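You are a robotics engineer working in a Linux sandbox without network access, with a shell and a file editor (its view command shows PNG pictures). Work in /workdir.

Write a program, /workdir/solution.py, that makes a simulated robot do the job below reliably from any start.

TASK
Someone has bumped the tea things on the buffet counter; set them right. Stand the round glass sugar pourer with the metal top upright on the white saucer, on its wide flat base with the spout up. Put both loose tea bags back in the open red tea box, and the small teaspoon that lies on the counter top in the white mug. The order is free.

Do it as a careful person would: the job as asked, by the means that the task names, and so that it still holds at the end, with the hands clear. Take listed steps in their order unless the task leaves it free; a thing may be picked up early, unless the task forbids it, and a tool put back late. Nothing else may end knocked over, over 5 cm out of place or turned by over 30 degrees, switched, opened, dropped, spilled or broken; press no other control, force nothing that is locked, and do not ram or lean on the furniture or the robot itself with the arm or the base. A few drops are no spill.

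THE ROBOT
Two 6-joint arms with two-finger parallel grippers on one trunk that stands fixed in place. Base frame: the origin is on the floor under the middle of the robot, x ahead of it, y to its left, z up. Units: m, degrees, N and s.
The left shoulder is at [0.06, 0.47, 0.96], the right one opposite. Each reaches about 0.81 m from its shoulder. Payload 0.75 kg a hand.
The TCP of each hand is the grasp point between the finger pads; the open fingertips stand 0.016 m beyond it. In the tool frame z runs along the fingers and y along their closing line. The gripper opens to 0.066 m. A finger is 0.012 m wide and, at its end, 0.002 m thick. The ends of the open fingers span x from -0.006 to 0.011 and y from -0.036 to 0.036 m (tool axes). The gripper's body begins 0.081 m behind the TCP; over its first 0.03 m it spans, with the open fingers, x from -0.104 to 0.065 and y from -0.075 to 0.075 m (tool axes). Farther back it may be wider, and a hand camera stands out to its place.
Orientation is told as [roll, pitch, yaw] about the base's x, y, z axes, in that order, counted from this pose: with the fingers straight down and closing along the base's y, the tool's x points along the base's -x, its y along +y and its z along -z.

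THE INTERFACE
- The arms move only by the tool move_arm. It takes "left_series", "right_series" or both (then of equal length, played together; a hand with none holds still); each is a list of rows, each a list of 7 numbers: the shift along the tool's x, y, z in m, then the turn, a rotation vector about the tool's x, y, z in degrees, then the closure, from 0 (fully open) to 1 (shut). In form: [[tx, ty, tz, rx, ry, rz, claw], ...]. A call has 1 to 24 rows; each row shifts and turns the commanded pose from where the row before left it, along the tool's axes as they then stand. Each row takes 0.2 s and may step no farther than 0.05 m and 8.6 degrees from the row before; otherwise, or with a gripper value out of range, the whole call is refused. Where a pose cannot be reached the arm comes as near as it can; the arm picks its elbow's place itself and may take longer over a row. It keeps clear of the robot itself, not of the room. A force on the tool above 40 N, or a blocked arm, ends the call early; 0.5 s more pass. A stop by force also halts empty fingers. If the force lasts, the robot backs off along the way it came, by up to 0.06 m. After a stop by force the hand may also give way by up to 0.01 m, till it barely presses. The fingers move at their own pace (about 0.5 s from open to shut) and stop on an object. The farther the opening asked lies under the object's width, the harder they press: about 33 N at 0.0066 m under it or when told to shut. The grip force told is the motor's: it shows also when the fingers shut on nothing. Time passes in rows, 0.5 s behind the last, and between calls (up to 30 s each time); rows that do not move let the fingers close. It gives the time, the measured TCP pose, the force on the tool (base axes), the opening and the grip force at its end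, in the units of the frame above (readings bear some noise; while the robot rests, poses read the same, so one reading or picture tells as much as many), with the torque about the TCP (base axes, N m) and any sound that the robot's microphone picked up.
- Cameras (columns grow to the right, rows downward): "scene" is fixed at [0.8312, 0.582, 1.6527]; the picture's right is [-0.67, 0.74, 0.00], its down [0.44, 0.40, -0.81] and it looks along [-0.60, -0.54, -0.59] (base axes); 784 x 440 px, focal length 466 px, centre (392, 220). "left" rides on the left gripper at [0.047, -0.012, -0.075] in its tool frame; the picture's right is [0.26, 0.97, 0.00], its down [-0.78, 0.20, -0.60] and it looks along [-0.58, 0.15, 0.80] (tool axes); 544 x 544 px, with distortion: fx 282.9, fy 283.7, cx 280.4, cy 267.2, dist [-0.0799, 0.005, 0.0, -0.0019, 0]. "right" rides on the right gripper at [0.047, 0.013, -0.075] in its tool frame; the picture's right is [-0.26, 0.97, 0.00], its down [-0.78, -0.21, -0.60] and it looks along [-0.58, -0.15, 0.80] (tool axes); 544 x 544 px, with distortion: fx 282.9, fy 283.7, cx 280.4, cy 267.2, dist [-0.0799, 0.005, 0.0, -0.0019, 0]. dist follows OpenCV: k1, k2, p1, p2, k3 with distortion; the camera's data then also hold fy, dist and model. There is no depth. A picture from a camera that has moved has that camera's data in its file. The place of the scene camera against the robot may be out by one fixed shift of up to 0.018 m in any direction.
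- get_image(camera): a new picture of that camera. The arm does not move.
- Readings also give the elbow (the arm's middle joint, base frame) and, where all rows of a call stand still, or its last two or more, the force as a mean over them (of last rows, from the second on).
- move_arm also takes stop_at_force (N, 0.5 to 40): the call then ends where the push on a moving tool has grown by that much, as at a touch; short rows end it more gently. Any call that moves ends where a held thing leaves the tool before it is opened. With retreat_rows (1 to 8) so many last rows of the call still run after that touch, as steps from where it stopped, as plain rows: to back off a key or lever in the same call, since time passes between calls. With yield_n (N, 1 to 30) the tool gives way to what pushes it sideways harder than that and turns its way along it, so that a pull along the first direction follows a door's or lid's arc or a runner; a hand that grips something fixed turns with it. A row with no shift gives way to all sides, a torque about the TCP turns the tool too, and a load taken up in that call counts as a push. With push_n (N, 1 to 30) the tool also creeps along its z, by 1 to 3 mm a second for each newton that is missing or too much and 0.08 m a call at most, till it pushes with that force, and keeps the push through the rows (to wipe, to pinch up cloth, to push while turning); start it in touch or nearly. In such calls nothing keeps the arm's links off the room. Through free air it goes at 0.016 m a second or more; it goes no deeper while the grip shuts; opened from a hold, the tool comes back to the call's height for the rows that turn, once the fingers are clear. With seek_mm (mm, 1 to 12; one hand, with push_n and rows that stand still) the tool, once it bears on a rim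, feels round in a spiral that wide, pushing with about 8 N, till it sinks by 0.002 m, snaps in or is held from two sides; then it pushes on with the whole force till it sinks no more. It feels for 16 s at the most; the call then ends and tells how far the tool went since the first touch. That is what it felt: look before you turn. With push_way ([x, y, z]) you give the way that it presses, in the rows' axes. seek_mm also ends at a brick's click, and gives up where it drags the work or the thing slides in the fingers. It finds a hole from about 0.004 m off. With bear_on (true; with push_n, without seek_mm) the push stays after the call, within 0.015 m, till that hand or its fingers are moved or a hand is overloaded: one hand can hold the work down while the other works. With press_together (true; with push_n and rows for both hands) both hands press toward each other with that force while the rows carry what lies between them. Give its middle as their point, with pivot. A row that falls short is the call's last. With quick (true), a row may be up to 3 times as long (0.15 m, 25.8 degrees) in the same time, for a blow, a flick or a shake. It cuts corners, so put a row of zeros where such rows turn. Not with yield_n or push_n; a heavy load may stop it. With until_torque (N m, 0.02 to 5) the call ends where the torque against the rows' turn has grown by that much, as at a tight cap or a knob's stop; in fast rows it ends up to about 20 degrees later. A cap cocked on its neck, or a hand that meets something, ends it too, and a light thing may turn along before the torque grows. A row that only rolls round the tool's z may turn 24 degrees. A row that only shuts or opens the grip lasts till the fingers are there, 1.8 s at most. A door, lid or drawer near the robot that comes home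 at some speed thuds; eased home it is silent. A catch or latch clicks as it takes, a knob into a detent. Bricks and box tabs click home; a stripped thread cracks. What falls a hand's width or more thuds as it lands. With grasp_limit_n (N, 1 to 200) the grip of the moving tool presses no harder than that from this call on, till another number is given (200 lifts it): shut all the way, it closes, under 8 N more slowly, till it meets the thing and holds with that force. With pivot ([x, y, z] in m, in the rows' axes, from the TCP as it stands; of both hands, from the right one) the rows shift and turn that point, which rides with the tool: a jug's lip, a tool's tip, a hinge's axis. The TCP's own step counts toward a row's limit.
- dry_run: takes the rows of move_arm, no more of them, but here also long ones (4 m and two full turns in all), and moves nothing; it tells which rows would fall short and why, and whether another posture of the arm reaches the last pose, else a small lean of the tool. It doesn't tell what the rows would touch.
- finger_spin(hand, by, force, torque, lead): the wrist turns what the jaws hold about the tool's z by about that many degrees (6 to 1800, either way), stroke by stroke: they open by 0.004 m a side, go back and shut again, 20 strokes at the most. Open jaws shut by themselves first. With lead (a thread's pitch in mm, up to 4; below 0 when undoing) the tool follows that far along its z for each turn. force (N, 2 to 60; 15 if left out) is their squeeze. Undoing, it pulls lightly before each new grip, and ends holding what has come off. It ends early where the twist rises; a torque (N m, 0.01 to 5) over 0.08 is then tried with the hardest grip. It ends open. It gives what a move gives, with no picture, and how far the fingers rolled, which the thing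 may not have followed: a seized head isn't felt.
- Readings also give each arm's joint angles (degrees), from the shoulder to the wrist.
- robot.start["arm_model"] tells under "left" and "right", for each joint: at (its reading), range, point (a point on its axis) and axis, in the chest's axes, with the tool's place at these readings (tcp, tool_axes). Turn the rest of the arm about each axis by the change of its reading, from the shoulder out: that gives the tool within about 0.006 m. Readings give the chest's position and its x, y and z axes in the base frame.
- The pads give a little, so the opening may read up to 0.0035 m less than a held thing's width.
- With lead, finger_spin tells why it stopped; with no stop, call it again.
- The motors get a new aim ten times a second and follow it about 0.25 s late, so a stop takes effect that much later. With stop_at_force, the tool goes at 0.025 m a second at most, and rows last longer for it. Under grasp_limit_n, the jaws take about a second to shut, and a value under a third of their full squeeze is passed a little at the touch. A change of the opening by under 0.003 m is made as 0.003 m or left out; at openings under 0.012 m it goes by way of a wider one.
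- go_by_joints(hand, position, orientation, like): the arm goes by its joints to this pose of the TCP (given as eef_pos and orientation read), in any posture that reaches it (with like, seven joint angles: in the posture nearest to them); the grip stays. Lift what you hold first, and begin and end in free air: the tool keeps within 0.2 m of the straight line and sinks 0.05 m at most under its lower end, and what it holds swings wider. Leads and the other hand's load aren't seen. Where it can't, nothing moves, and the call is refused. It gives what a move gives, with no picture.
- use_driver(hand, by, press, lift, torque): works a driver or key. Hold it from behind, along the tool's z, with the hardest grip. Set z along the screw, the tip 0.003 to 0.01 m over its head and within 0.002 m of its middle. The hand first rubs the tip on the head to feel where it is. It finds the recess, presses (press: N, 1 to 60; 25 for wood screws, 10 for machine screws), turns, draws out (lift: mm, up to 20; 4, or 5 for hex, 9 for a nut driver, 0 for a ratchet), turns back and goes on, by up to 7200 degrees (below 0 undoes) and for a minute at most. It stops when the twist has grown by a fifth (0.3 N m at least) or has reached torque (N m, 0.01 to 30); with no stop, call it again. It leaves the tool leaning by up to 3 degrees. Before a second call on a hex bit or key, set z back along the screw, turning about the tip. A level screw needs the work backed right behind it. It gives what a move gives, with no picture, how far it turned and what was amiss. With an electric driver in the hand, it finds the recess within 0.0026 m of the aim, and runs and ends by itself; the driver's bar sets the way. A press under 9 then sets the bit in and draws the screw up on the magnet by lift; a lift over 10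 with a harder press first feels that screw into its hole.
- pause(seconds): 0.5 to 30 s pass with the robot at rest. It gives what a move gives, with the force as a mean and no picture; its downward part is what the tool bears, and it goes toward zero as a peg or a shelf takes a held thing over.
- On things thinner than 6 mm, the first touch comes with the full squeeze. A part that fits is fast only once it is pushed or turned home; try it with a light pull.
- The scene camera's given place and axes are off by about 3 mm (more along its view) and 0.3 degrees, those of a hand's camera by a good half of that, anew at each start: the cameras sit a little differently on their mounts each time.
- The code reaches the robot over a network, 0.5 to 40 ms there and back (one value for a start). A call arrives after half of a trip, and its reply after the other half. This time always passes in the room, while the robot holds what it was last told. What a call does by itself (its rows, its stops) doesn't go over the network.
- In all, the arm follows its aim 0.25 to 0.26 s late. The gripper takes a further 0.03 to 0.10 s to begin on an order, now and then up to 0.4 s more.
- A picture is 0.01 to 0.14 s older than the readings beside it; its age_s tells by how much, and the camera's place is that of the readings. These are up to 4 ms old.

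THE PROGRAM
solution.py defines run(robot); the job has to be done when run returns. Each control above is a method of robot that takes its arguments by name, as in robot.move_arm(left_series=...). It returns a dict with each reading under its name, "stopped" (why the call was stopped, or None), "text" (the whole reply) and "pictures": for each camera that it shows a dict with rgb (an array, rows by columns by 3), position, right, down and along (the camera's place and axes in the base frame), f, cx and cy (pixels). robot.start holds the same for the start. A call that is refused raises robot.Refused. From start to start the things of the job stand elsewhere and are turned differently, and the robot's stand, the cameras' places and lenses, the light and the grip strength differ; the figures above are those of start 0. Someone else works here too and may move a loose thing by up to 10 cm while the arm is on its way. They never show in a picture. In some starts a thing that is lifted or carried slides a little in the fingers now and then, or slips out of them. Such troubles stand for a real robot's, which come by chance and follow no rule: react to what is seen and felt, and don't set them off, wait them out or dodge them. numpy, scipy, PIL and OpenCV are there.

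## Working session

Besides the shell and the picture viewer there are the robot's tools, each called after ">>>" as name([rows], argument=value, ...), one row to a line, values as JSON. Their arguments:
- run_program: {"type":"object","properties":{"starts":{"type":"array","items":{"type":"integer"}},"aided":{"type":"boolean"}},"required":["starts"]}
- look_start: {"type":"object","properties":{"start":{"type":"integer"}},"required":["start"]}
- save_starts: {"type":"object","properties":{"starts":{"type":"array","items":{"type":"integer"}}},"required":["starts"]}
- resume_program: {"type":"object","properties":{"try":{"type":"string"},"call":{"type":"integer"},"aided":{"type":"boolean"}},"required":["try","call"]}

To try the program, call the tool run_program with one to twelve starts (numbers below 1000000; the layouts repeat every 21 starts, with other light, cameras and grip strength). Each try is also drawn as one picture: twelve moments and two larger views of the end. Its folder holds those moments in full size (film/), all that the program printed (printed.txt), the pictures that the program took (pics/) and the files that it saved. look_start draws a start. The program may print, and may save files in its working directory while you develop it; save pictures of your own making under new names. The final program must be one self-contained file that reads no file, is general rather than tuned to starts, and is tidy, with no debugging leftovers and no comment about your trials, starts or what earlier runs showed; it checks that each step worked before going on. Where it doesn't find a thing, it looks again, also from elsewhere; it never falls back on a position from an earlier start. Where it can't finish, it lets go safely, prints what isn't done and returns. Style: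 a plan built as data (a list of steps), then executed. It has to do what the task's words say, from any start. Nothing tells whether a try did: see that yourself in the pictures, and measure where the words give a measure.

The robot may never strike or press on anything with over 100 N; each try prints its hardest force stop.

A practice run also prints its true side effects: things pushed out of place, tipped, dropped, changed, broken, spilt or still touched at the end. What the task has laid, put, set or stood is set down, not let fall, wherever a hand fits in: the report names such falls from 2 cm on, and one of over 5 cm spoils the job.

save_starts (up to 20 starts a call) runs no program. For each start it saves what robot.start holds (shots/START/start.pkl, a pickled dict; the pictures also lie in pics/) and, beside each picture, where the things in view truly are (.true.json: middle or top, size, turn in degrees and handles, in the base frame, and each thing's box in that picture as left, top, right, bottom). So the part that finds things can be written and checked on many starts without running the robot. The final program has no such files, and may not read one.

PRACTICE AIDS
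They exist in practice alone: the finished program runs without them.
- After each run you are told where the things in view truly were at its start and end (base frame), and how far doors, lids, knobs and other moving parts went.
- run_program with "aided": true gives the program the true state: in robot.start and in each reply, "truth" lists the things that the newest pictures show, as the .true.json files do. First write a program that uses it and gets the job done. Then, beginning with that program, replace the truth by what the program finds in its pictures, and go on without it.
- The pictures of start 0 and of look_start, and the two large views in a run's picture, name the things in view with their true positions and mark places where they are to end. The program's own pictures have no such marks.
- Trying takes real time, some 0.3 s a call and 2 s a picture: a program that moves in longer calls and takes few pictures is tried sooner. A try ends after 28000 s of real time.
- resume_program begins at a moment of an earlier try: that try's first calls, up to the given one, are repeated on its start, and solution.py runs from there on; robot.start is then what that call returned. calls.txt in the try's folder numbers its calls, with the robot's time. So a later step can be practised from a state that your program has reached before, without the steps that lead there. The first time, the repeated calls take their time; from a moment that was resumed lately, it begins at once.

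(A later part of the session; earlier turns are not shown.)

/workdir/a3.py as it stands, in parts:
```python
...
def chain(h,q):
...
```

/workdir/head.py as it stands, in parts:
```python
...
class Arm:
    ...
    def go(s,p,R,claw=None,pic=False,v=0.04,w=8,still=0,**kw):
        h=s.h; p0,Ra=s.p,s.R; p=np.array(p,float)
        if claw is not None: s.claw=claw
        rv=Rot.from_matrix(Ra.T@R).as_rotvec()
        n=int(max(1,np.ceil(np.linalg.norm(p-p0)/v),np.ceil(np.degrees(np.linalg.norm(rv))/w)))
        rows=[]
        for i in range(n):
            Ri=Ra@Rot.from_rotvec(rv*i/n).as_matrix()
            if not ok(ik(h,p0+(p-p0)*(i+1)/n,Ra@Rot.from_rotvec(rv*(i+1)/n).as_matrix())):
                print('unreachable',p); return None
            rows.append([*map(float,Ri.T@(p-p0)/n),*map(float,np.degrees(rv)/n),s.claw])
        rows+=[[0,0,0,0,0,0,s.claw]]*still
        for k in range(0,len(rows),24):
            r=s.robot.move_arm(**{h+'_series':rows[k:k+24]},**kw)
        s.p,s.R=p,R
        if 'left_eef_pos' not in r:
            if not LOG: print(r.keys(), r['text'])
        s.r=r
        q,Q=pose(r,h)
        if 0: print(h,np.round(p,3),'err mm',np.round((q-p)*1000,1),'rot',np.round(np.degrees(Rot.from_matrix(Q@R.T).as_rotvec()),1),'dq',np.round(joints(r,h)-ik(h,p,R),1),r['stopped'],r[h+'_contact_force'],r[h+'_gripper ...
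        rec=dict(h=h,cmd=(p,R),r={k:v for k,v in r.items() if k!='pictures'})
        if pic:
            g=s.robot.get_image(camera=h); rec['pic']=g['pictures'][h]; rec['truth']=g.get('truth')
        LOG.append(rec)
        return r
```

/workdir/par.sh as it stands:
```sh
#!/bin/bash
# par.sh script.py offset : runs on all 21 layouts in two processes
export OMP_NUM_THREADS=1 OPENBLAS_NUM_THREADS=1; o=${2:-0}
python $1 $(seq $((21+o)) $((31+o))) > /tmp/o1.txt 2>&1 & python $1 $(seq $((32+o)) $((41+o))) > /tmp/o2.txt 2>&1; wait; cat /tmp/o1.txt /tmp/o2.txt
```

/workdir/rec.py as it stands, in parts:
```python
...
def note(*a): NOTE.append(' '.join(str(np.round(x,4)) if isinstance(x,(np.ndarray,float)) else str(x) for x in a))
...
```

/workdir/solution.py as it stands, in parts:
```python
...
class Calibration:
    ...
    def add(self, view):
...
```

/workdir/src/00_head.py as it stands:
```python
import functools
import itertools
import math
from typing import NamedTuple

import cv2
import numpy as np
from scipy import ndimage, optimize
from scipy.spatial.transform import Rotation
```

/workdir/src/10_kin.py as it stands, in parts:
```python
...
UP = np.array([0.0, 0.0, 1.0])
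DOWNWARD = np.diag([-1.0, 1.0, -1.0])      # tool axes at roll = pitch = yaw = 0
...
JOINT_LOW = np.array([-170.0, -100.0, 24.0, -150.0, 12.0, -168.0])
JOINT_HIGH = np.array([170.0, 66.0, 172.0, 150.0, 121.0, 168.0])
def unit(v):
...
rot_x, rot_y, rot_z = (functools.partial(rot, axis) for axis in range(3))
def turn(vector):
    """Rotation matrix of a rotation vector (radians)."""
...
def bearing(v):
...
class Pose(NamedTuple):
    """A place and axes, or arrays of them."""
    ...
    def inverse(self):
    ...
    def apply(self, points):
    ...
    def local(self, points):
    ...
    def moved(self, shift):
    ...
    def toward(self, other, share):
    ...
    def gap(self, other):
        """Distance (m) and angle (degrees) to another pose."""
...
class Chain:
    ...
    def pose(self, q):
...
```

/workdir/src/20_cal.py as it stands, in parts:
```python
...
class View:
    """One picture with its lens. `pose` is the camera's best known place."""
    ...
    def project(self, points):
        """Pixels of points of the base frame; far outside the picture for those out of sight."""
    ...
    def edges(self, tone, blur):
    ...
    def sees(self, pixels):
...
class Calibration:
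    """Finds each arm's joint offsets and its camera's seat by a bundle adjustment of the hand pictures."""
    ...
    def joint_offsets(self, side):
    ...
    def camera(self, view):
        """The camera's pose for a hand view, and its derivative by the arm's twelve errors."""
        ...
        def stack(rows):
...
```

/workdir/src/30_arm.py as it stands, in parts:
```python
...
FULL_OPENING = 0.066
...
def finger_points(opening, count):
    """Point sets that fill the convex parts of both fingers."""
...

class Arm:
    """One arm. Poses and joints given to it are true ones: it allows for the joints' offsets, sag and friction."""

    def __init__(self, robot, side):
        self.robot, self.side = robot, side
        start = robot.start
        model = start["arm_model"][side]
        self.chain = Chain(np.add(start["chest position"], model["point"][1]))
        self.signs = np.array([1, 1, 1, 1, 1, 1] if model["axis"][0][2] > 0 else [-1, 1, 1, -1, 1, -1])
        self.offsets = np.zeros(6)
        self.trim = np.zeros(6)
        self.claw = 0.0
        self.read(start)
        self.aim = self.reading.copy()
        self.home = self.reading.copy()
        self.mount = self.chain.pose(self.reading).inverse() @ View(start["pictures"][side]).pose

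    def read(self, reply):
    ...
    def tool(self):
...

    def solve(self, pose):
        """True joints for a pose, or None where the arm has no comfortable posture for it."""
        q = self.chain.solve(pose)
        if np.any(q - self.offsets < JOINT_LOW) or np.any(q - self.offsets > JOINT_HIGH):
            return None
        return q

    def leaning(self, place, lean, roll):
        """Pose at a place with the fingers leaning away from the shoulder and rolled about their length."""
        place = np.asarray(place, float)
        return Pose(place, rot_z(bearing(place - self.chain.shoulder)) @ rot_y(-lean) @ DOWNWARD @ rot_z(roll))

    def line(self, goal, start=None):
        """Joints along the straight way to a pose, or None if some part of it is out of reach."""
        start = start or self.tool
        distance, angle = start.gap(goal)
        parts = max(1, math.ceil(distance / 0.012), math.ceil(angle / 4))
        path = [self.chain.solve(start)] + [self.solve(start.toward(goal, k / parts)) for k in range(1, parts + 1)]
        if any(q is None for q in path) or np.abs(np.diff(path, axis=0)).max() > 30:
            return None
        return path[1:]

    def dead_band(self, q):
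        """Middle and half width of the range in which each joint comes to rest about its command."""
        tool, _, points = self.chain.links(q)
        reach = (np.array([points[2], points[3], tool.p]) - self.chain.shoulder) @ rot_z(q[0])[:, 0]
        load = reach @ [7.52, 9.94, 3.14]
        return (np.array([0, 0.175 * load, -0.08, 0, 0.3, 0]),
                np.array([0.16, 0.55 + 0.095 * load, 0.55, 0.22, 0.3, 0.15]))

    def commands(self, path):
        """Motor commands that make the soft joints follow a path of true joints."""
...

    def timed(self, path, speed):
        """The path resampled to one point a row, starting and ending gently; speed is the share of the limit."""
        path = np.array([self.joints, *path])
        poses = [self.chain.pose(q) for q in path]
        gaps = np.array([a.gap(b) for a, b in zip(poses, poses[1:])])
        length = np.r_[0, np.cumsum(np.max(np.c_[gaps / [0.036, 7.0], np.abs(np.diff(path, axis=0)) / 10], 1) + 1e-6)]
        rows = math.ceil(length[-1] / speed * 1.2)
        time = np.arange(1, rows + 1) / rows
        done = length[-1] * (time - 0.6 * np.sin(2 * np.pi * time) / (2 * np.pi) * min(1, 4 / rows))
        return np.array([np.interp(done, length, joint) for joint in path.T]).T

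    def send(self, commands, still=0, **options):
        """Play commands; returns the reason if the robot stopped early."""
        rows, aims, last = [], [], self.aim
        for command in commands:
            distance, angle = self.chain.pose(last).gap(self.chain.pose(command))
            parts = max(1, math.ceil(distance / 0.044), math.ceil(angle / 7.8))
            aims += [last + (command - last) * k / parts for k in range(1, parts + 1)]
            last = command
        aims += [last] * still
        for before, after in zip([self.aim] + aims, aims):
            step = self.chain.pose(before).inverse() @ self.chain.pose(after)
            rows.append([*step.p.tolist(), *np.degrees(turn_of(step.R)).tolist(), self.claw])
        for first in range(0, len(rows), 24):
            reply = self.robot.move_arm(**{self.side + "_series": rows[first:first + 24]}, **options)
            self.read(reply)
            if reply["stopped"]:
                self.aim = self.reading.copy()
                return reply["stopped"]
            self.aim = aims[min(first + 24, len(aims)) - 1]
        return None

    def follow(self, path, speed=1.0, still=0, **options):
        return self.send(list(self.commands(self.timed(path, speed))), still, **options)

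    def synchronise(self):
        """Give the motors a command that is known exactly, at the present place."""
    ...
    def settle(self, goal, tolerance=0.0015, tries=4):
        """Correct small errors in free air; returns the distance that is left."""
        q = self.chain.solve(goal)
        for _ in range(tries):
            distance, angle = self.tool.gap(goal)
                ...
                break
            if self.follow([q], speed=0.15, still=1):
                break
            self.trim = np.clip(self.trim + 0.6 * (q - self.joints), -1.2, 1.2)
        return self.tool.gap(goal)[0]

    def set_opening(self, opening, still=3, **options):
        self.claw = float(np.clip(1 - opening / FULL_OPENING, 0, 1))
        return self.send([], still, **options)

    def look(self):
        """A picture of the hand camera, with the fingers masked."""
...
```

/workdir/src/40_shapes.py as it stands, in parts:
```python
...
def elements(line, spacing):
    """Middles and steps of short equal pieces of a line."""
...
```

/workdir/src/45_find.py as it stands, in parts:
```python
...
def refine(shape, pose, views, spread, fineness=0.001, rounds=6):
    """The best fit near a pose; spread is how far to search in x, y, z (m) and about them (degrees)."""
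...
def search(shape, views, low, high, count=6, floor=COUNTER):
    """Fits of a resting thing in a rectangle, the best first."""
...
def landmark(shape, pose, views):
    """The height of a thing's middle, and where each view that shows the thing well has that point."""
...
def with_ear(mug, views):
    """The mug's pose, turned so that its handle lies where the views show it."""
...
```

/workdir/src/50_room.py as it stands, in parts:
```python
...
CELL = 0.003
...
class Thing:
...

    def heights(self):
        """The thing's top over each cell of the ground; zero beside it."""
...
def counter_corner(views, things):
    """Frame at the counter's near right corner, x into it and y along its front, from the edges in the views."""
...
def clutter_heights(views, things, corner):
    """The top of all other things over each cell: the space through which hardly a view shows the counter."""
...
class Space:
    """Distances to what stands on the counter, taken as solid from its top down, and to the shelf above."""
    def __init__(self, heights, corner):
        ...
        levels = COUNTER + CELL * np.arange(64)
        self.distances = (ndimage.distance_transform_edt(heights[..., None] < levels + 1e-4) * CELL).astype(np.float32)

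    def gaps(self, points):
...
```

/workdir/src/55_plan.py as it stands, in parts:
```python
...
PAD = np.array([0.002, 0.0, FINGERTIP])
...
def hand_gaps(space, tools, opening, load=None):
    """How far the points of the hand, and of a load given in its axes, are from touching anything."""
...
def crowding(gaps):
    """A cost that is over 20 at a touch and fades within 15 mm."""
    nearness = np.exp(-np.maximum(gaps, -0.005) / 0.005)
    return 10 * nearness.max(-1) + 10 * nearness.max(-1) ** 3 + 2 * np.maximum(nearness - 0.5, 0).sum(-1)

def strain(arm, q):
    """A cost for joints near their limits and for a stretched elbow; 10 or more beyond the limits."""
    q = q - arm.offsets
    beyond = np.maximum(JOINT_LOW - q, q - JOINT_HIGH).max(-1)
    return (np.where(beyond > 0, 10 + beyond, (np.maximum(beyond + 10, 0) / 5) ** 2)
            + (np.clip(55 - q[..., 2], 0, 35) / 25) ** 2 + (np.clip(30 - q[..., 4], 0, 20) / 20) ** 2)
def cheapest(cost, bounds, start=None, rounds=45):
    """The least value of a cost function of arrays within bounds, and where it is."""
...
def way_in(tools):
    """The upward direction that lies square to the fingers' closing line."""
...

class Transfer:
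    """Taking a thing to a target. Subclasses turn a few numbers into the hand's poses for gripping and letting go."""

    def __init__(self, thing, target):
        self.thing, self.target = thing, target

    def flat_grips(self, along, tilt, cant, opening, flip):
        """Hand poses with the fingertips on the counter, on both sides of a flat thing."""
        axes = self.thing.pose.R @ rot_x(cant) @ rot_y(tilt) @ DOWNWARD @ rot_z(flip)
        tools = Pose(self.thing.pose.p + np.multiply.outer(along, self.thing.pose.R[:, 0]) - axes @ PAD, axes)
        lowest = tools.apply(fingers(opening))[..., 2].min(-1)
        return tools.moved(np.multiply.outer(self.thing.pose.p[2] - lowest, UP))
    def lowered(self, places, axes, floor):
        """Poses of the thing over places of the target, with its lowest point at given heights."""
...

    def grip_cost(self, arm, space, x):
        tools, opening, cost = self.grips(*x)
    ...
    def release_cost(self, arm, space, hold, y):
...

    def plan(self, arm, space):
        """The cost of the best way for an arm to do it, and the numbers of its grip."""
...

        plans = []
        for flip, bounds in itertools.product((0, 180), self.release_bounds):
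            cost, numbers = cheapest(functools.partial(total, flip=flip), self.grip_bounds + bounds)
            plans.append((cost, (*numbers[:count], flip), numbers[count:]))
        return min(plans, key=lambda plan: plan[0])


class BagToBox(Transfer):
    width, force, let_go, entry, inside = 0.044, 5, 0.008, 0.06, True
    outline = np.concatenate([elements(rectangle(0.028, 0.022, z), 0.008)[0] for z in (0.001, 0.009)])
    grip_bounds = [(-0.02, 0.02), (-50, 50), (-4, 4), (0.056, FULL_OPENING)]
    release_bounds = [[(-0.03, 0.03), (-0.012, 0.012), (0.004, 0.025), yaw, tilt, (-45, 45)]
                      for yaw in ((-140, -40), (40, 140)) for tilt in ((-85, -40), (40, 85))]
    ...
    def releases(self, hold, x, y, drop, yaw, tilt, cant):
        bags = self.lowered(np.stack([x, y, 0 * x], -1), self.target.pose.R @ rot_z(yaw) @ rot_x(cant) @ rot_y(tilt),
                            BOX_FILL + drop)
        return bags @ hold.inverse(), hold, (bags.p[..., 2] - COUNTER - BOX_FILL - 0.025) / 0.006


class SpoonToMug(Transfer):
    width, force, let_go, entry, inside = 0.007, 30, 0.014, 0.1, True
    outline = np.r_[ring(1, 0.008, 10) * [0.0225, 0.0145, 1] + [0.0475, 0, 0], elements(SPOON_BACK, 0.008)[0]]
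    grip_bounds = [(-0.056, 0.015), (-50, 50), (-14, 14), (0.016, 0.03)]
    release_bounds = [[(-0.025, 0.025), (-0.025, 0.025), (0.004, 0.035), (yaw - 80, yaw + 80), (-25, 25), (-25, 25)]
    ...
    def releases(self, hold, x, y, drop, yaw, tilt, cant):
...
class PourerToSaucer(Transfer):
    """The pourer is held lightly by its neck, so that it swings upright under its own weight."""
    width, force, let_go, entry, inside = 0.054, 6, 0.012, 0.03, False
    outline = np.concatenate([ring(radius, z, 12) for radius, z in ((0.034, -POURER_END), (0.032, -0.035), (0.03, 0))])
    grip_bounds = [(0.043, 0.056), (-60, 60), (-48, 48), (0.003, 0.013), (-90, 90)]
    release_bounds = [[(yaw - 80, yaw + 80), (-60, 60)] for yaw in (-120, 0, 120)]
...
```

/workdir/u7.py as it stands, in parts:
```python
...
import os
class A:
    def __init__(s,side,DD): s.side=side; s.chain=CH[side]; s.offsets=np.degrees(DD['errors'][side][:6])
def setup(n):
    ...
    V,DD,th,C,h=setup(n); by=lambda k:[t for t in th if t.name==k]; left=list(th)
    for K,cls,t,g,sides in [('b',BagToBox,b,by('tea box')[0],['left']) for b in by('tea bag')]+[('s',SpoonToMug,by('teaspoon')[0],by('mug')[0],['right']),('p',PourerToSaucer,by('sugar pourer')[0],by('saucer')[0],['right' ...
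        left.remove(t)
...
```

```bash
cd /workdir && python - <<'E'
s=open('/workdir/src/50_room.py').read()
s=s.replace('''        self.distances = (ndimage.distance_transform_edt(heights[..., None] < levels + 1e-4) * CELL).astype(np.float32)
''','''        over = levels - np.where(heights > COUNTER, heights, 0)[..., None]
        self.distances = np.minimum(ndimage.distance_transform_edt(over > 0) * CELL, np.maximum(over, -0.004))
''')
open('/workdir/src/50_room.py','w').write(s)
s=open('/workdir/src/55_plan.py').read()
s=s.replace('''        axes = self.thing.pose.R @ rot_x(cant) @ rot_y(tilt) @ DOWNWARD @ rot_z(flip)
        tools = Pose(self.thing.pose.p + np.multiply.outer(along, self.thing.pose.R[:, 0]) - axes @ PAD, axes)
''','''        heading = self.thing.pose.R @ rot_z(self.spin)
        axes = heading @ rot_x(cant) @ rot_y(tilt) @ DOWNWARD @ rot_z(flip)
        tools = Pose(self.thing.pose.p + np.multiply.outer(along, heading[:, 0]) - axes @ PAD, axes)
''')
s=s.replace('''letting go."""

    def __init__''','''letting go."""
    spin = 0

    def __init__''')
s=s.replace('''        bags = self.lowered(np.stack([x, y, 0 * x], -1), self.target.pose.R @ rot_z(yaw) @ rot_x(cant) @ rot_y(tilt),
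                            BOX_FILL + drop)
''','''        axes = self.target.pose.R @ rot_z(yaw) @ rot_x(cant) @ rot_y(tilt) @ rot_z(-self.spin)
        bags = self.lowered(np.stack([x, y, 0 * x], -1), axes, BOX_FILL + drop)
''')
s=s.replace('''class SpoonToMug''','''class BagToBoxByItsEnds(BagToBox):
    width, spin = 0.056, 90
    grip_bounds = [(-0.014, 0.014), (-50, 50), (-4, 4), (FULL_OPENING, FULL_OPENING)]

    def grips(self, *numbers):
        tools, opening, cost = super().grips(*numbers)
        return tools, opening, cost + 4


class SpoonToMug''')
open('/workdir/src/55_plan.py','w').write(s)
s=open('/workdir/u7.py').read()
s=s.replace("[('b',BagToBox,b,by('tea box')[0],['left']) for b in by('tea bag')]","[('b',BagToBoxByItsEnds if 'e' in kinds else BagToBox,b,by('tea box')[0],['left']) for b in by('tea bag')]")
open('/workdir/u7.py','w').write(s)
E
(K=be python u7.py 126 125 129 141 | cut -c1-100) & K=p python u7.py 124 132 137 133 135 129 136 | cut -c1-100; wait
cat > u10.py <<'E'
from u7 import *
for n in map(int,sys.argv[1:]):
    V,DD,th,C,h=setup(n); sp=[t for t in th if t.name=='teaspoon'][0]; H=np.max([h]+[t.heights() for t in th if t is not sp],0)
    F=search(SPOON,V,(0.2,-0.5),(0.75,0.5),12); out=[]
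    for f in F:
        t=Thing('',SPOON,f.pose); m=t.heights()>0; on=C.local(f.pose.p)[:2].min()
        ok=(H[m]>COUNTER).mean()<.3 and on>0.005; d=f.pose.gap(sp.pose)
        out.append('%s%.2f'%('T' if d[0]<.006 and d[1]<8 else 'n' if d[0]<.04 else 'f' if ok else 'x',f.score))
    print(n,*out[:7])
E
./par.sh u10.py 100
```

```text
126 b l c90.9 gap 22 1 x 14 30 4 66 180 y 5 4 25 73 -41 41 el -27 46 4s
126 b l c19.0 gap 13 4 x 13 46 2 66 180 y 12 5 25 76 -63 39 el 118 46 5s
125 b l c12.8 gap 8 7 x -13 -7 -1 66 180 y -18 8 24 -83 52 1 el 63 48 4s
125 b l c8.5 gap 22 8 x 14 27 -1 66 0 y -21 4 8 89 -55 15 el 88 50 4s
129 b l c11.0 gap 42 7 x 12 20 1 66 0 y 13 -6 21 -94 -50 19 el 51 49 4s
129 b l c10.7 gap 29 10 x -13 -37 -0 66 0 y -3 -11 20 74 54 -27 el 141 51 4s
141 b l c17.2 gap 8 5 x -11 -26 3 66 0 y 5 4 24 -96 41 -39 el 76 51 4s
141 b l c12.1 gap 33 7 x 13 35 1 66 180 y -7 8 23 80 -44 39 el 77 50 4s
124 p r c12.6 gap 3 91 x 43 -19 -21 3 38 0 y 67 -36 el 40 55 2s
124 p l c77.7 gap 2 76 x 44 48 -9 3 9 180 y -66 -32 el -27 56 5s
132 p r c40.9 gap -1 91 x 43 -14 -25 4 -59 0 y 77 -33 el 53 62 3s
132 p l c66.7 gap 3 59 x 43 60 1 12 17 180 y -52 -41 el -18 53 6s
137 p r c82.8 gap -3 64 x 52 -19 -12 3 -40 0 y -145 54 el 32 87 3s
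137 p l c20.0 gap 2 77 x 47 52 -3 3 -47 180 y -73 -33 el 32 58 6s
133 p r c14.4 gap 3 94 x 44 -26 -9 3 -24 0 y 79 -34 el 37 55 3s
133 p l c10.0 gap 4 56 x 48 44 1 3 69 0 y 91 27 el 46 58 6s
135 p r c85.2 gap -0 101 x 51 -22 -8 3 63 0 y 44 -39 el -13 61 3s
135 p l c9.1 gap 4 79 x 43 51 5 6 -53 180 y -73 -28 el 40 61 6s
129 p r c11.0 gap 6 103 x 43 -5 -36 3 -27 0 y 43 -8 el 62 63 2s
129 p l c79.9 gap 6 73 x 46 31 -48 3 39 180 y -67 -46 el -36 50 5s
136 p r c12.3 gap 6 87 x 43 -15 -40 3 -60 0 y 52 -29 el 49 57 2s
136 p l c12.2 gap 6 102 x 51 9 -40 3 73 180 y -71 -20 el 43 59 5s
121 T0.28 x0.21 x0.13 x0.12 x0.12 x0.12 n0.12
122 T0.28 x0.14 x0.14 x0.14 n0.13 x0.13 x0.12
123 T0.32 f0.16 n0.14 f0.13 x0.13 n0.13 x0.13
124 T0.25 x0.16 x0.16 f0.15 n0.12 n0.10 x0.10
125 T0.22 x0.16 x0.16 x0.15 x0.15 x0.14 x0.13
126 T0.28 x0.18 x0.17 x0.16 x0.15 x0.15 x0.14
127 T0.28 x0.14 n0.13 n0.13 n0.13 x0.11 x0.10
128 T0.29 x0.13 n0.13 x0.10 x0.09 x0.09 x0.09
129 T0.28 x0.19 x0.18 x0.18 x0.16 x0.16 n0.13
130 T0.20 x0.15 x0.14 x0.14 x0.12 x0.12 x0.11
131 T0.28 x0.13 n0.12 x0.11 x0.10 x0.10 x0.10
132 T0.29 n0.14 x0.13 x0.12 f0.12 x0.12 x0.11
133 T0.22 x0.15 x0.14 x0.14 x0.10 x0.09 x0.08
134 T0.27 x0.16 x0.15 x0.15 n0.14 x0.14 x0.13
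135 T0.27 x0.15 x0.13 x0.13 x0.12 x0.12 x0.11
136 T0.26 x0.14 x0.12 f0.12 n0.12 x0.11 x0.10
137 T0.25 x0.16 x0.15 x0.13 x0.13 x0.13 x0.13
138 T0.24 x0.16 x0.16 x0.14 x0.12 x0.11 x0.11
139 T0.27 x0.13 x0.12 x0.11 n0.10 x0.09 x0.09
140 T0.24 x0.14 f0.12 x0.10 x0.10 x0.10 x0.07
141 T0.21 f0.15 x0.15 x0.14 x0.13 x0.13 x0.12
```

```bash
cd /workdir && python - <<'E'
s=open('/workdir/src/55_plan.py').read()
s=s.replace('''    """A cost that is over 20 at a touch and fades within 15 mm."""
    nearness = np.exp(-np.maximum(gaps, -0.005) / 0.005)
    return 10 * nearness.max(-1) + 10 * nearness.max(-1) ** 3 + 2 * np.maximum(nearness - 0.5, 0).sum(-1)''','''    """A cost that is about 15 at a touch and fades within 15 mm."""
    nearness = np.exp(-np.maximum(gaps, -0.005) / 0.005)
    return 12 * nearness.max(-1) + 0.8 * np.maximum(nearness - 0.5, 0).sum(-1)''')
s=s.replace("np.where(beyond > 0, 10 + beyond,","np.where(beyond > 0, 40 + 3 * beyond,").replace("10 or more beyond","40 or more beyond")
a=s.index('        plans = []'); b=s.index('class BagToBox(')
s=s[:a]+'''        plans = []
        for flip in (0, 180):
            _, x = cheapest(lambda x: self.grip_cost(arm, space, (*x, flip)), self.grip_bounds)
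            hold = self.grips(*x, flip)[0].inverse() @ self.thing.pose
            for bounds in self.release_bounds:
                _, y = cheapest(functools.partial(self.release_cost, arm, space, hold), bounds, rounds=15)
                cost, numbers = cheapest(functools.partial(total, flip=flip), self.grip_bounds + bounds, np.r_[x, y])
                plans.append((cost, (*numbers[:count], flip), numbers[count:]))
        return min(plans, key=lambda plan: plan[0])


'''+s[b:]
open('/workdir/src/55_plan.py','w').write(s)
E
(K=be python u7.py 126 125 ; K=b python u7.py 126 125 141 127; K=s python u7.py 130 141 140)| cut -c1-100 & K=p python u7.py 124 132 137 133 135 129 136 141| cut -c1-100; wait
```

```text
124 p r c12.0 gap 3 89 x 46 -20 -21 3 61 0 y 61 -37 el 42 59 3s
124 p l c36.2 gap -4 71 x 46 28 -31 3 24 180 y -79 -35 el 26 54 6s
132 p r c21.2 gap -1 96 x 43 -11 -23 6 -3 0 y 71 -28 el 44 58 4s
132 p l c41.2 gap -4 49 x 43 51 -26 4 24 180 y -71 -47 el 27 56 7s
137 p r c32.7 gap -3 97 x 46 -17 -14 3 0 0 y 71 -31 el 34 57 3s
137 p l c16.4 gap 1 77 x 43 60 -0 7 -46 180 y -52 -29 el 35 57 7s
133 p r c14.0 gap 3 93 x 44 -25 -9 3 -54 0 y 82 -34 el 37 54 4s
133 p l c9.3 gap 3 53 x 43 47 2 7 11 0 y 95 27 el 46 62 7s
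135 p r c26.0 gap -2 94 x 43 -23 -17 3 -10 0 y 52 -34 el 34 56 3s
135 p l c9.2 gap 4 79 x 44 51 5 6 -24 180 y -76 -27 el 40 58 6s
129 p r c11.4 gap 5 103 x 43 -6 -35 3 33 0 y 43 -6 el 61 60 2s
129 p l c212.4 gap 5 77 x 47 33 -48 3 -17 180 y -62 -45 el -35 49 6s
136 p r c12.8 gap 5 86 x 43 -16 -38 3 55 0 y 54 -29 el 48 56 3s
136 p l c12.7 gap 5 100 x 51 7 -39 3 45 0 y 111 19 el 39 60 6s
141 p r c9.4 gap 6 40 x 43 -34 -27 5 9 180 y -109 35 el 35 57 3s
141 p l c34.5 gap -2 80 x 55 13 -45 3 -23 0 y -48 -42 el 24 55 6s
126 b l c35.1 gap 6 -1 x 12 -13 4 66 0 y 4 3 25 -46 53 -28 el 41 48 5s
126 b l c15.1 gap 29 4 x 13 37 2 66 180 y 30 6 22 125 -79 6 el 115 49 5s
125 b l c14.0 gap 8 6 x -13 -8 -1 66 180 y -10 5 21 -90 44 -7 el 63 49 5s
125 b l c8.1 gap 22 8 x 14 27 1 66 0 y -22 4 4 91 -56 13 el 89 51 5s
126 b l c9.3 gap 25 6 x 20 39 2 65 180 y 30 6 15 125 -82 12 el 92 53 6s
126 b l c55.8 gap -8 7 x 20 37 -4 59 0 y 28 9 24 109 -71 35 el 117 50 6s
125 b l c8.2 gap 10 10 x -15 -17 -3 63 180 y -24 9 18 -86 60 -4 el 59 50 5s
125 b l c5.1 gap 24 9 x 17 33 18 65 0 y -20 6 4 89 -63 14 el 131 50 6s
141 b l c8.4 gap 17 6 x 19 44 2 65 180 y 28 5 9 131 -82 0 el 103 55 7s
141 b l c8.0 gap 31 9 x 19 36 1 65 180 y -2 10 23 67 -46 39 el 124 50 7s
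127 b l c7.7 gap 29 11 x 18 37 -1 66 180 y -9 -11 23 -111 -53 38 el 91 54 7s
127 b l c8.0 gap 28 10 x 20 34 -1 66 180 y -8 -10 21 -111 -51 36 el 134 51 7s
130 s r c18.0 gap 4 11 x 7 -14 -12 19 180 y 4 11 35 159 -18 0 el 59 121 6s
141 s r c14.3 gap 10 6 x -3 22 -1 29 180 y 25 23 32 -78 -16 -4 el 57 105 5s
140 s r c9.4 gap 7 8 x -55 33 7 30 180 y -5 3 9 196 -15 -8 el 44 122 6s
```

```bash
cd /workdir && python - <<'E'
s=open('/workdir/src/30_arm.py').read()
a=s.index('    def look(self):')
s=s[:a]+'''    def eye(self, load=()):
        """The hand camera in the tool's axes, with the fingers and the parts of a load masked."""
        eye = copy.copy(self.lens)
        eye.pose = self.mount
        eye.free = ~eye.covered([*finger_points(self.opening, 6), *load], 12)
        return eye

    def look(self):
        view = View(self.robot.get_image(camera=self.side)["pictures"][self.side])
        joints = self.chain.solve(view.pose @ self.mount.inverse())
        view.joints = joints if np.abs(joints - self.reading).max() < 2 else self.reading
        view.side, view.mount, view.free = self.side, self.mount, self.eye().free
        return view
'''
s=s.replace('''        self.mount = self.chain.pose(self.reading).inverse() @ View(start["pictures"][side]).pose
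''','''        self.lens = View(start["pictures"][side])
        self.mount = self.chain.pose(self.reading).inverse() @ self.lens.pose
''')
s=s.replace('''    def timed(self, path, speed):''','''    def timed(self, start, path, speed):''').replace("path = np.array([self.joints, *path])","path = np.array([start, *path])")
s=s.replace('''    def follow(self, path, speed=1.0, still=0, **options):
        return self.send(list(self.commands(self.timed(path, speed))), still, **options)
''','''    def follow(self, *paths, speed=1.0, still=0, **options):
        """Go along paths of joints, one after the other."""
        starts = [self.joints] + [path[-1] for path in paths]
        rows = np.concatenate([self.timed(start, path, speed) for start, path in zip(starts, paths)])
        self.send(list(self.commands(rows)), still, **options)
''')
s=s.replace('''"""Play commands; returns the reason if the robot stopped early."""''','''"""Play commands; raises Trouble if the robot stops early."""''')
s=s.replace('''                return reply["stopped"]
''','''                raise Trouble(f"the {self.side} arm stopped: {reply['stopped']}")
''').replace('''            self.aim = aims[min(first + 24, len(aims)) - 1]
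        return None
''','''            self.aim = aims[min(first + 24, len(aims)) - 1]
''')
s=s.replace('''            if self.follow([q], speed=0.15, still=1):
                break
''','''            self.follow([q], speed=0.15, still=1)
''')
s=s.replace("        return self.send([], still, **options)","        self.send([], still, **options)")
s=s.replace('''        """Joints along the straight way to a pose, or None if some part of it is out of reach."""''','''        """Joints along the straight way to a pose."""''')
a=s.index('        path = [self.chain.solve(start)]'); b=s.index('    def dead_band')
s=s[:a]+'''        path = np.array([self.chain.solve(start.toward(goal, k / parts)) for k in range(parts + 1)])
        if self.beyond_limits(path[1:]).max() > 4 or np.abs(np.diff(path, axis=0)).max() > 30:
            raise Trouble(f"the {self.side} arm cannot go straight there")
        return path[1:]

'''+s[b:]
a=s.index('    def solve(self, pose)'); b=s.index('    def leaning')
s=s[:a]+'''    def beyond_limits(self, q):
        return np.maximum(JOINT_LOW - q + self.offsets, q - self.offsets - JOINT_HIGH).max(-1)

'''+s[b:]
s=s.replace('class Arm:','''class Trouble(Exception):
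    """Something did not go as planned."""


class Arm:''')
open('/workdir/src/30_arm.py','w').write(s)
s=open('/workdir/src/00_head.py').read()
s=s.replace('import functools','import copy\nimport functools')
open('/workdir/src/00_head.py','w').write(s)
s=open('/workdir/src/55_plan.py').read()
s=s.replace('''    q = q - arm.offsets
    beyond = np.maximum(JOINT_LOW - q, q - JOINT_HIGH).max(-1)
''','''    beyond = arm.beyond_limits(q)
''')
s=s.replace('''class Transfer:''','''def route(arm, space, goal, load=None):
    """Paths of joints to a goal: the shoulder lifts the hand as far as it takes to pass over everything."""
    best = None
    for first, last in itertools.product((0, 3, 7, 13, 22, 34), repeat=2):
        stops = [arm.joints, arm.joints - [0, first, 0, 0, 0, 0], goal - [0, last, 0, 0, 0, 0], goal]
        gaps = hand_gaps(space, arm.chain.pose(np.linspace(stops[1], stops[2], 25)), arm.opening, load)
        cost = crowding(gaps - 0.014).max() + (first + last) / 15
        if best is None or cost < best[0]:
            best = cost, gaps.min(), stops
    _, gap, stops = best
    note('  route gap',gap,'lift',(stops[0]-stops[1])[1],(stops[3]-stops[2])[1])  #dbg
    if gap < 0:
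        raise Trouble(f"the {arm.side} arm has no clear way")
    return [np.linspace(a, b, 13)[1:] for a, b in zip(stops, stops[1:]) if a is not b and np.any(a != b)]


def viewpoint(arm, space, points, near, load=None, freedom=(35, 35, 25)):
    """Joints for a clear look at some points, with the hand near a pose; freedom is how far it may turn."""
    eye = arm.eye(() if load is None else [load])

    def poses(x, y, z, yaw, tilt, cant):
        return Pose(near.p + np.stack([x, y, z], -1), rot_z(yaw) @ near.R @ rot_y(tilt) @ rot_x(cant))

    def cost(numbers):
        tools = poses(*numbers)
        rays = (tools @ arm.mount).p[:, None] - points
        hidden = np.any([space.gaps(points + unit(rays) * reach) < 0 for reach in (0.02, 0.04, 0.07, 0.1)], 0)
        seen = eye.sees(eye.project(tools.local(points))) & ~hidden
        ray = rays.mean(1)
        return (12 * (1 - seen.mean(1)) + (np.linalg.norm(ray, axis=1) / 0.16) ** 2 + 6 * (1 - unit(ray)[:, 2])
                + ((numbers.T / [0.1, 0.1, 0.2, 40, 40, 40]) ** 2).sum(1) + strain(arm, arm.chain.solve(tools))
                + crowding(hand_gaps(space, tools, arm.opening, load) - 0.012))

    bounds = [(-0.13, 0.13), (-0.13, 0.13), (0, 0.16)] + [(-angle, angle) for angle in freedom]
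    value, numbers = cheapest(cost, bounds, rounds=30)
    note('  viewpoint',value,numbers)  #dbg
    if value > 40:
        raise Trouble(f"the {arm.side} arm has no place to look from")
    return arm.chain.solve(poses(*numbers))


class Transfer:''')
s=s.replace('''    def plan(self, arm, space):''','''    def plan_release(self, arm, space, hold):
        """The cost and the hand's pose of the best way to let go, with the thing held at a pose in the tool's axes."""
        def total(y):
            travel = np.abs(arm.chain.solve(self.releases(hold, *y)[0]) - arm.joints).max(-1)
            return self.release_cost(arm, space, hold, y) + travel / 150

        return min((cheapest(total, bounds) for bounds in self.release_bounds), key=lambda plan: plan[0])

    def plan(self, arm, space):''')
open('/workdir/src/55_plan.py','w').write(s)
s=open('/workdir/src/50_room.py').read()
s=s.replace('''    def heights(self):''','''    def outline(self, count=24):
        """Points on its edges as they are seen from above."""
        points = np.concatenate([elements(edge.line, 0.004)[0] for edge in self.shape.edges(self.pose.local(self.pose.p + UP))])
        return self.pose.apply(points[::max(1, len(points) // count)])

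    def heights(self):''')
open('/workdir/src/50_room.py','w').write(s)
E
sed -i 's/class A:/class A(Arm):/' u7.py
cat > src/60_job.py <<'E'
# ---------------------------------------------------------------- the job

THINGS = (("saucer", SAUCER), ("mug", MUG), ("tea box", BOX), ("sugar pourer", POURER),
          ("first tea bag", BAG), ("second tea bag", BAG), ("teaspoon", SPOON))
# Places of the right hand for the survey, with its lean and roll; the left hand's are their mirror image.
SURVEY = (((0.42, -0.38, 1.15), 40, -150), ((0.50, -0.20, 1.15), 25, -150), ((0.38, -0.12, 1.15), 20, -70),
          ((0.32, -0.16, 1.15), 5, 30), ((0.25, -0.18, 1.16), 50, 130), ((0.40, 0.0, 1.18), 45, 150),
          ((0.50, -0.20, 1.15), 30, 150))
WORKSPACE = (0.2, -0.5), (0.78, 0.5)


class Step(NamedTuple):
    text: str
    thing: str
    target: str
    ways: tuple


PLAN = [
    Step("put the first tea bag in the tea box", "first tea bag", "tea box", (BagToBox, BagToBoxByItsEnds)),
    Step("put the second tea bag in the tea box", "second tea bag", "tea box", (BagToBox, BagToBoxByItsEnds)),
    Step("put the teaspoon in the mug", "teaspoon", "mug", (SpoonToMug,)),
    Step("stand the sugar pourer on the saucer", "sugar pourer", "saucer", (PourerToSaucer,)),
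]


class Job:
    def __init__(self, robot):
        self.arms = {side: Arm(robot, side) for side in ("left", "right")}
        self.calibration = Calibration({side: arm.chain for side, arm in self.arms.items()})
        self.things = {name: Thing(name, shape) for name, shape in THINGS}
        self.corner = self.clutter = None

    # ---- knowing where things are

    def look(self, arm):
        view = arm.look()
        view.pose = self.calibration.camera(view)[0]
        return view

    def placed(self, without=None):
        return [thing for thing in self.things.values() if thing.pose is not None and thing is not without]

    def heights(self, without=None):
        return np.max([self.clutter] + [thing.heights() for thing in self.placed(without)], 0)

    def space(self, without=None):
        return Space(self.heights(without), self.corner)

    def fits(self, thing, pose):
        """Whether a thing can be at a pose: on the counter, and not where something else is."""
        if any(np.linalg.norm(other.pose.p - pose.p) < 0.025 for other in self.placed(thing) if other.shape is thing.shape):
            return False
        if self.clutter is None:
            return True
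        covered = self.heights(thing)[Thing("", thing.shape, pose).heights() > 0] > COUNTER
        return covered.mean() < 0.4 and self.corner.local(pose.p)[:2].min() > 0

    def find(self, thing, views, reach=None):
        """Look for a thing in some views, within reach of its last place or anywhere; tells whether it is there."""
        shape = thing.shape
        low, high = WORKSPACE if reach is None else (thing.pose.p[:2] - reach, thing.pose.p[:2] + reach)
        finds = search(shape, views, low, high, 10 if shape is SPOON else 5)
        if thing.pose is not None:
            again = refine(shape, thing.pose, views, [0.004, 0.004, 0, 0, 0, 4 if shape.symmetry else 0], rounds=8)
            finds = sorted(finds + [again._replace(score=again.score * 1.15)], key=lambda find: -find.score)
        best = next((find for find in finds if find.score > shape.enough and self.fits(thing, find.pose)), None)
        note('  find',thing.name,np.array([f.score for f in finds[:4]]),None if best is None else (best.pose.p.round(4),int(bearing(best.pose.R[:,2 if shape is POURER else 0]))),None if best is None or thing.pose is None else np.array(best.pose.gap(thing.pose)))  #dbg
        if best is not None:
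            thing.pose = best.pose
        return best is not None

    def survey(self):
        """Look over the counter with both hands, calibrate the arms by the pictures and find everything."""
        views = []
        for arm, mirror in ((self.arms["left"], -1), (self.arms["right"], 1)):
            arm.synchronise()
            for (x, y, z), lean, roll in SURVEY:
                goal = arm.chain.solve(arm.leaning((x, y * mirror, z), lean, roll * mirror))
                arm.follow(np.linspace(arm.joints, goal, 11)[1:], still=3)
                views.append(self.look(arm))
                self.calibration.add(views[-1])
            arm.follow(np.linspace(arm.joints, arm.home, 11)[1:])
        large = [thing for thing in self.things.values() if thing.shape is not SPOON]
        self.calibration.solve()
        for reach in (None, 0.01):
            found = [thing for thing in large if self.find(thing, views, reach if thing.pose is not None else None)]
            marks = [landmark(thing.shape, thing.pose, views) for thing in found]
            self.calibration.landmarks = [mark for mark in marks if len(mark[1]) > 1]
            self.calibration.solve()
        for side, arm in self.arms.items():
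            arm.offsets = self.calibration.joint_offsets(side)
            note(side,arm.offsets,self.calibration.errors[side][6:9]*1000)  #dbg
        for thing in large:
            self.find(thing, views, 0.01 if thing.pose is not None else None)
        mug = self.things["mug"]
        mug.pose = with_ear(mug.pose, views)
        self.corner = counter_corner(views, self.placed())
        self.clutter = clutter_heights(views, self.placed(), self.corner)
        self.find(self.things["teaspoon"], views)

    def inspect(self, arm, space, thing, near, load=None, **freedom):
        """Have a fresh look at a thing; returns the view."""
        arm.follow(*route(arm, space, viewpoint(arm, space, thing.outline(), near, load, **freedom), load), still=3,
                   speed=1 if load is None else 0.6)
        view = self.look(arm)
        if load is not None:
            view.free = arm.eye([load]).free
        if not self.find(thing, [view], 0.12):
            raise Trouble(f"the {thing.name} is not where it was")
        return view

    # ---- one step

    def choose(self, step, space):
        thing, target = self.things[step.thing], self.things[step.target]
        arms = sorted(self.arms.values(), key=lambda arm: sum(np.linalg.norm(t.pose.p - arm.chain.shoulder) for t in (thing, target)))
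        best = None
        for arm, way in itertools.product(arms, step.ways):
            transfer = way(thing, target)
            cost, grip, release = transfer.plan(arm, space)
            note(' plan',arm.side,way.__name__,cost,np.array(grip),release)  #dbg
            if best is None or cost < best[0]:
                best = cost, arm, transfer, grip
            if best[0] < 6:
                break
        return best

    def take(self, arm, space, transfer, grip):
        thing = transfer.thing
        grasp, opening, _ = transfer.grips(*grip)
        way = way_in(grasp)
        arm.claw = 1 - opening / FULL_OPENING
        arm.opening = opening
        before = thing.pose
        views = [self.inspect(arm, space, thing, grasp.moved(0.06 * way))]
        if thing.pose.gap(before)[0] > 0.012:
            raise Trouble(f"the {thing.name} has moved")
        above = transfer.grips(*grip)[0].moved(transfer.hover * way)
        arm.follow(*route(arm, space, arm.chain.solve(above)), speed=0.7, still=2)
        arm.settle(above, 0.003)
        views.append(self.look(arm))
        self.find(thing, views[-1:], 0.01)
        grasp = transfer.grips(*grip)[0]
        near = grasp.moved(0.012 * way)
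        arm.follow(arm.line(near), speed=0.25, still=2)
        note('  near',(arm.tool.p-near.p)*1000)  #dbg
        arm.settle(near)
        note('  near',(arm.tool.p-near.p)*1000,arm.trim)  #dbg
        goal = grasp.moved(-transfer.press * way)
        arm.follow(arm.line(goal), speed=0.12, still=2)
        note('  down',(arm.tool.p-grasp.p)*1000,arm.tool.gap(grasp)[1],arm.force)  #dbg
        self.look(arm)  #dbg
        arm.set_opening(0, grasp_limit_n=transfer.force)
        note('  shut',arm.opening,arm.reply[arm.side+'_finger_force'],(arm.tool.p-grasp.p)*1000)  #dbg
        if abs(arm.opening - transfer.width) > 0.005:
            raise Trouble(f"the fingers missed the {thing.name}")
        hold = arm.tool.inverse() @ thing.pose
        transfer.lift(arm, way)
        note('  lifted',arm.opening,arm.force)  #dbg
        self.look(arm)  #dbg
        return hold

    def set_down(self, arm, space, transfer, hold):
        cost, numbers = transfer.plan_release(arm, space, hold)
        note('  release',cost,numbers)  #dbg
        release, held, _ = transfer.releases(hold, *numbers)
        load = held.apply(transfer.outline)
        self.inspect(arm, space, transfer.target, release.moved(transfer.entry * UP), load, freedom=transfer.freedom)
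        release = transfer.releases(hold, *numbers)[0]
        above = release.moved(transfer.entry * UP)
        arm.follow(*route(arm, space, arm.chain.solve(above), load), speed=0.5, still=2)
        note('  above',(arm.tool.p-above.p)*1000,arm.opening)  #dbg
        arm.settle(above, 0.002)
        note('  above',(arm.tool.p-above.p)*1000,arm.trim)  #dbg
        self.look(arm)  #dbg
        arm.follow(arm.line(release.moved(-transfer.sink * UP)), speed=0.2, still=2)
        note('  set',(arm.tool.p-release.p)*1000,arm.opening,arm.force)  #dbg
        self.look(arm)  #dbg
        arm.set_opening(transfer.width + transfer.let_go, still=5)
        self.look(arm)  #dbg
        arm.follow(arm.line(release.moved(0.05 * UP)), speed=0.3, still=2)
        self.look(arm)  #dbg

    def perform(self, step):
        space = self.space(self.things[step.thing])
        cost, arm, transfer, grip = self.choose(step, space)
        for other in self.arms.values():
            if other is not arm:
                self.park(other)
        hold = self.take(arm, space, transfer, grip)
        self.set_down(arm, space, transfer, hold)
        transfer.thing.pose = transfer.goal()
        space = self.space()
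        arm.claw, arm.opening = 0, FULL_OPENING  #dbg
        arm.follow(*route(arm, space, viewpoint(arm, space, transfer.target.outline(), arm.tool)), still=3)  #dbg
        self.look(arm)  #dbg

    def park(self, arm):
        if np.abs(arm.reading - arm.home).max() > 10:
            arm.follow(*route(arm, self.space(), arm.home + arm.offsets))


def run(robot):
    job = Job(robot)
    job.survey()
    for step in PLAN:
        note(step.text,len(robot.log))  #dbg
        try:
            job.perform(step)
        except Trouble as trouble:
            print(f"{step.text}: {trouble}")
            note('TROUBLE',trouble,len(robot.log))  #dbg
            return
    for arm in job.arms.values():
        job.park(arm)
E
python - <<'E'
s=open('/workdir/src/55_plan.py').read()
s=s.replace('''    spin = 0
''','''    spin, hover, press, sink, freedom = 0, 0.035, 0.0, 0.0, (35, 35, 25)
''')
s=s.replace('''    def grip_cost(''','''    def lift(self, arm, way):
        arm.follow(arm.line(arm.tool.moved(0.04 * way)), speed=0.3, still=2)

    def goal(self):
        return None

    def grip_cost(''')
s=s.replace('''0.007, 30, 0.014, 0.1, True
''','''0.007, 30, 0.014, 0.1, True
    press = 0.003
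''')
s=s.replace('''0.054, 6, 0.012, 0.03, False
''','''0.054, 6, 0.012, 0.03, False
    hover, sink, freedom = 0.045, 0.003, (25, 25, 3)
''')
s+='''
    def lift(self, arm, way):
        pourer, start = self.thing.pose, arm.tool
        out = start.moved(0.012 * way)
        across = out.R[:, 1]
        level = turn(np.cross(across, unit(across * [1, 1, 0]))) @ out.R
        out = Pose(out.p, level)
        hanging = Pose(out.p + (pourer.p - start.p) * [1, 1, 0] + UP * (COUNTER + 0.145 - out.p[2]), level)
        arm.follow(arm.line(start.moved(0.012 * way)), arm.line(out, start.moved(0.012 * way)), arm.line(hanging, out), speed=0.25, still=4)

    def goal(self):
        self.thing.shape = UPRIGHT_POURER
        return UPRIGHT_POURER.rest.moved(self.target.pose.p + UP * SAUCER_WELL)
'''
open('/workdir/src/55_plan.py','w').write(s)
E
echo "def note(*a): pass" >> lib.py; ./build.sh; time python mock.py 012_start28 2>&1 | tail -50
```

```text
MOCK replay ends at 34 move_arm
put the first tea bag in the tea box: the first tea bag has moved
  find saucer [0.5337 0.1246 0.1    0.0904] (array([0.3853, 0.0744, 0.9   ]), 0) None
  find mug [0.2948 0.1106 0.1027 0.0934] (array([ 0.4542, -0.1557,  0.9   ]), 0) None
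  find tea box [0.3112 0.102  0.0945 0.0915] (array([0.5851, 0.2133, 0.9   ]), 3) None
  find sugar pourer [0.3195 0.2601 0.0989 0.0977] (array([ 0.5205, -0.0174,  0.931 ]), 94) None
  find first tea bag [0.4573 0.4348 0.1936 0.1913] (array([0.2974, 0.3246, 0.9   ]), 71) None
  find second tea bag [0.4573 0.4348 0.1936 0.1913] (array([0.3603, 0.1988, 0.9   ]), 98) None
  find saucer [0.7543 0.6559] (array([0.3863, 0.075 , 0.9   ]), 0) [0.0012 0.    ]
  find mug [0.64   0.5565] (array([ 0.455 , -0.1554,  0.9   ]), 0) [0.0008 0.    ]
  find tea box [0.48   0.4176] (array([0.5859, 0.215 , 0.9   ]), 4) [0.0019 0.6238]
  find sugar pourer [0.4809 0.418  0.1527 0.0912] (array([ 0.5201, -0.0136,  0.931 ]), 94) [0.0038 0.2765]
  find first tea bag [0.5808 0.5049 0.2201 0.21  ] (array([0.2988, 0.3241, 0.9   ]), 72) [0.0015 0.3968]
  find second tea bag [0.5903 0.5134 0.2172 0.2146] (array([0.3614, 0.1989, 0.9   ]), 97) [0.0011 0.3939]
left [ 2.0317 -0.3005 -0.0114 -5.2908 -0.2469 -0.74  ] [-0.4925 -0.0283  2.0778]
right [-0.056  -0.1222  0.2213  0.1754 -1.4645  2.2014] [-2.47    0.5271  0.2905]
  find saucer [0.7567 0.658 ] (array([0.3862, 0.0754, 0.9   ]), 0) [0.0004 0.    ]
  find mug [0.6367 0.5536] (array([ 0.4549, -0.1554,  0.9   ]), 0) [0. 0.]
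  find tea box [0.4837 0.4207] (array([0.586 , 0.2153, 0.9   ]), 3) [0.0003 0.0451]
  find sugar pourer [0.4821 0.419  0.1545 0.0921] (array([ 0.5201, -0.0134,  0.931 ]), 94) [0.0003 0.0328]
  find first tea bag [0.5796 0.504  0.2198 0.2091] (array([0.2987, 0.3246, 0.9   ]), 72) [0.0005 0.1714]
  find second tea bag [0.5903 0.5124 0.2169 0.2146] (array([0.3613, 0.1991, 0.9   ]), 97) [0.0003 0.0388]
  find teaspoon [0.2995 0.1312 0.0955 0.0938] (array([ 0.403 , -0.0619,  0.9   ]), 5) None
put the first tea bag in the tea box 35
 plan left BagToBox 3.2386 [ -0.0138 -28.4838  -0.5306   0.0658 180.    ] [-0.0094 -0.0062  0.0042 89.6075 69.6874  0.4684]
  viewpoint 1.0097 [ 0.0093  0.004   0.      0.239  -3.6021 -0.8126]
  route gap 0.054 lift 0.0 22.0
  find first tea bag [0.473  0.4481 0.3777 0.3545] (array([0.3463, 0.2671, 0.9   ]), 73) [0.0746 0.6202]
TROUBLE the first tea bag has moved 38

real	0m36.360s
user	0m40.707s
sys	0m1.032s
```

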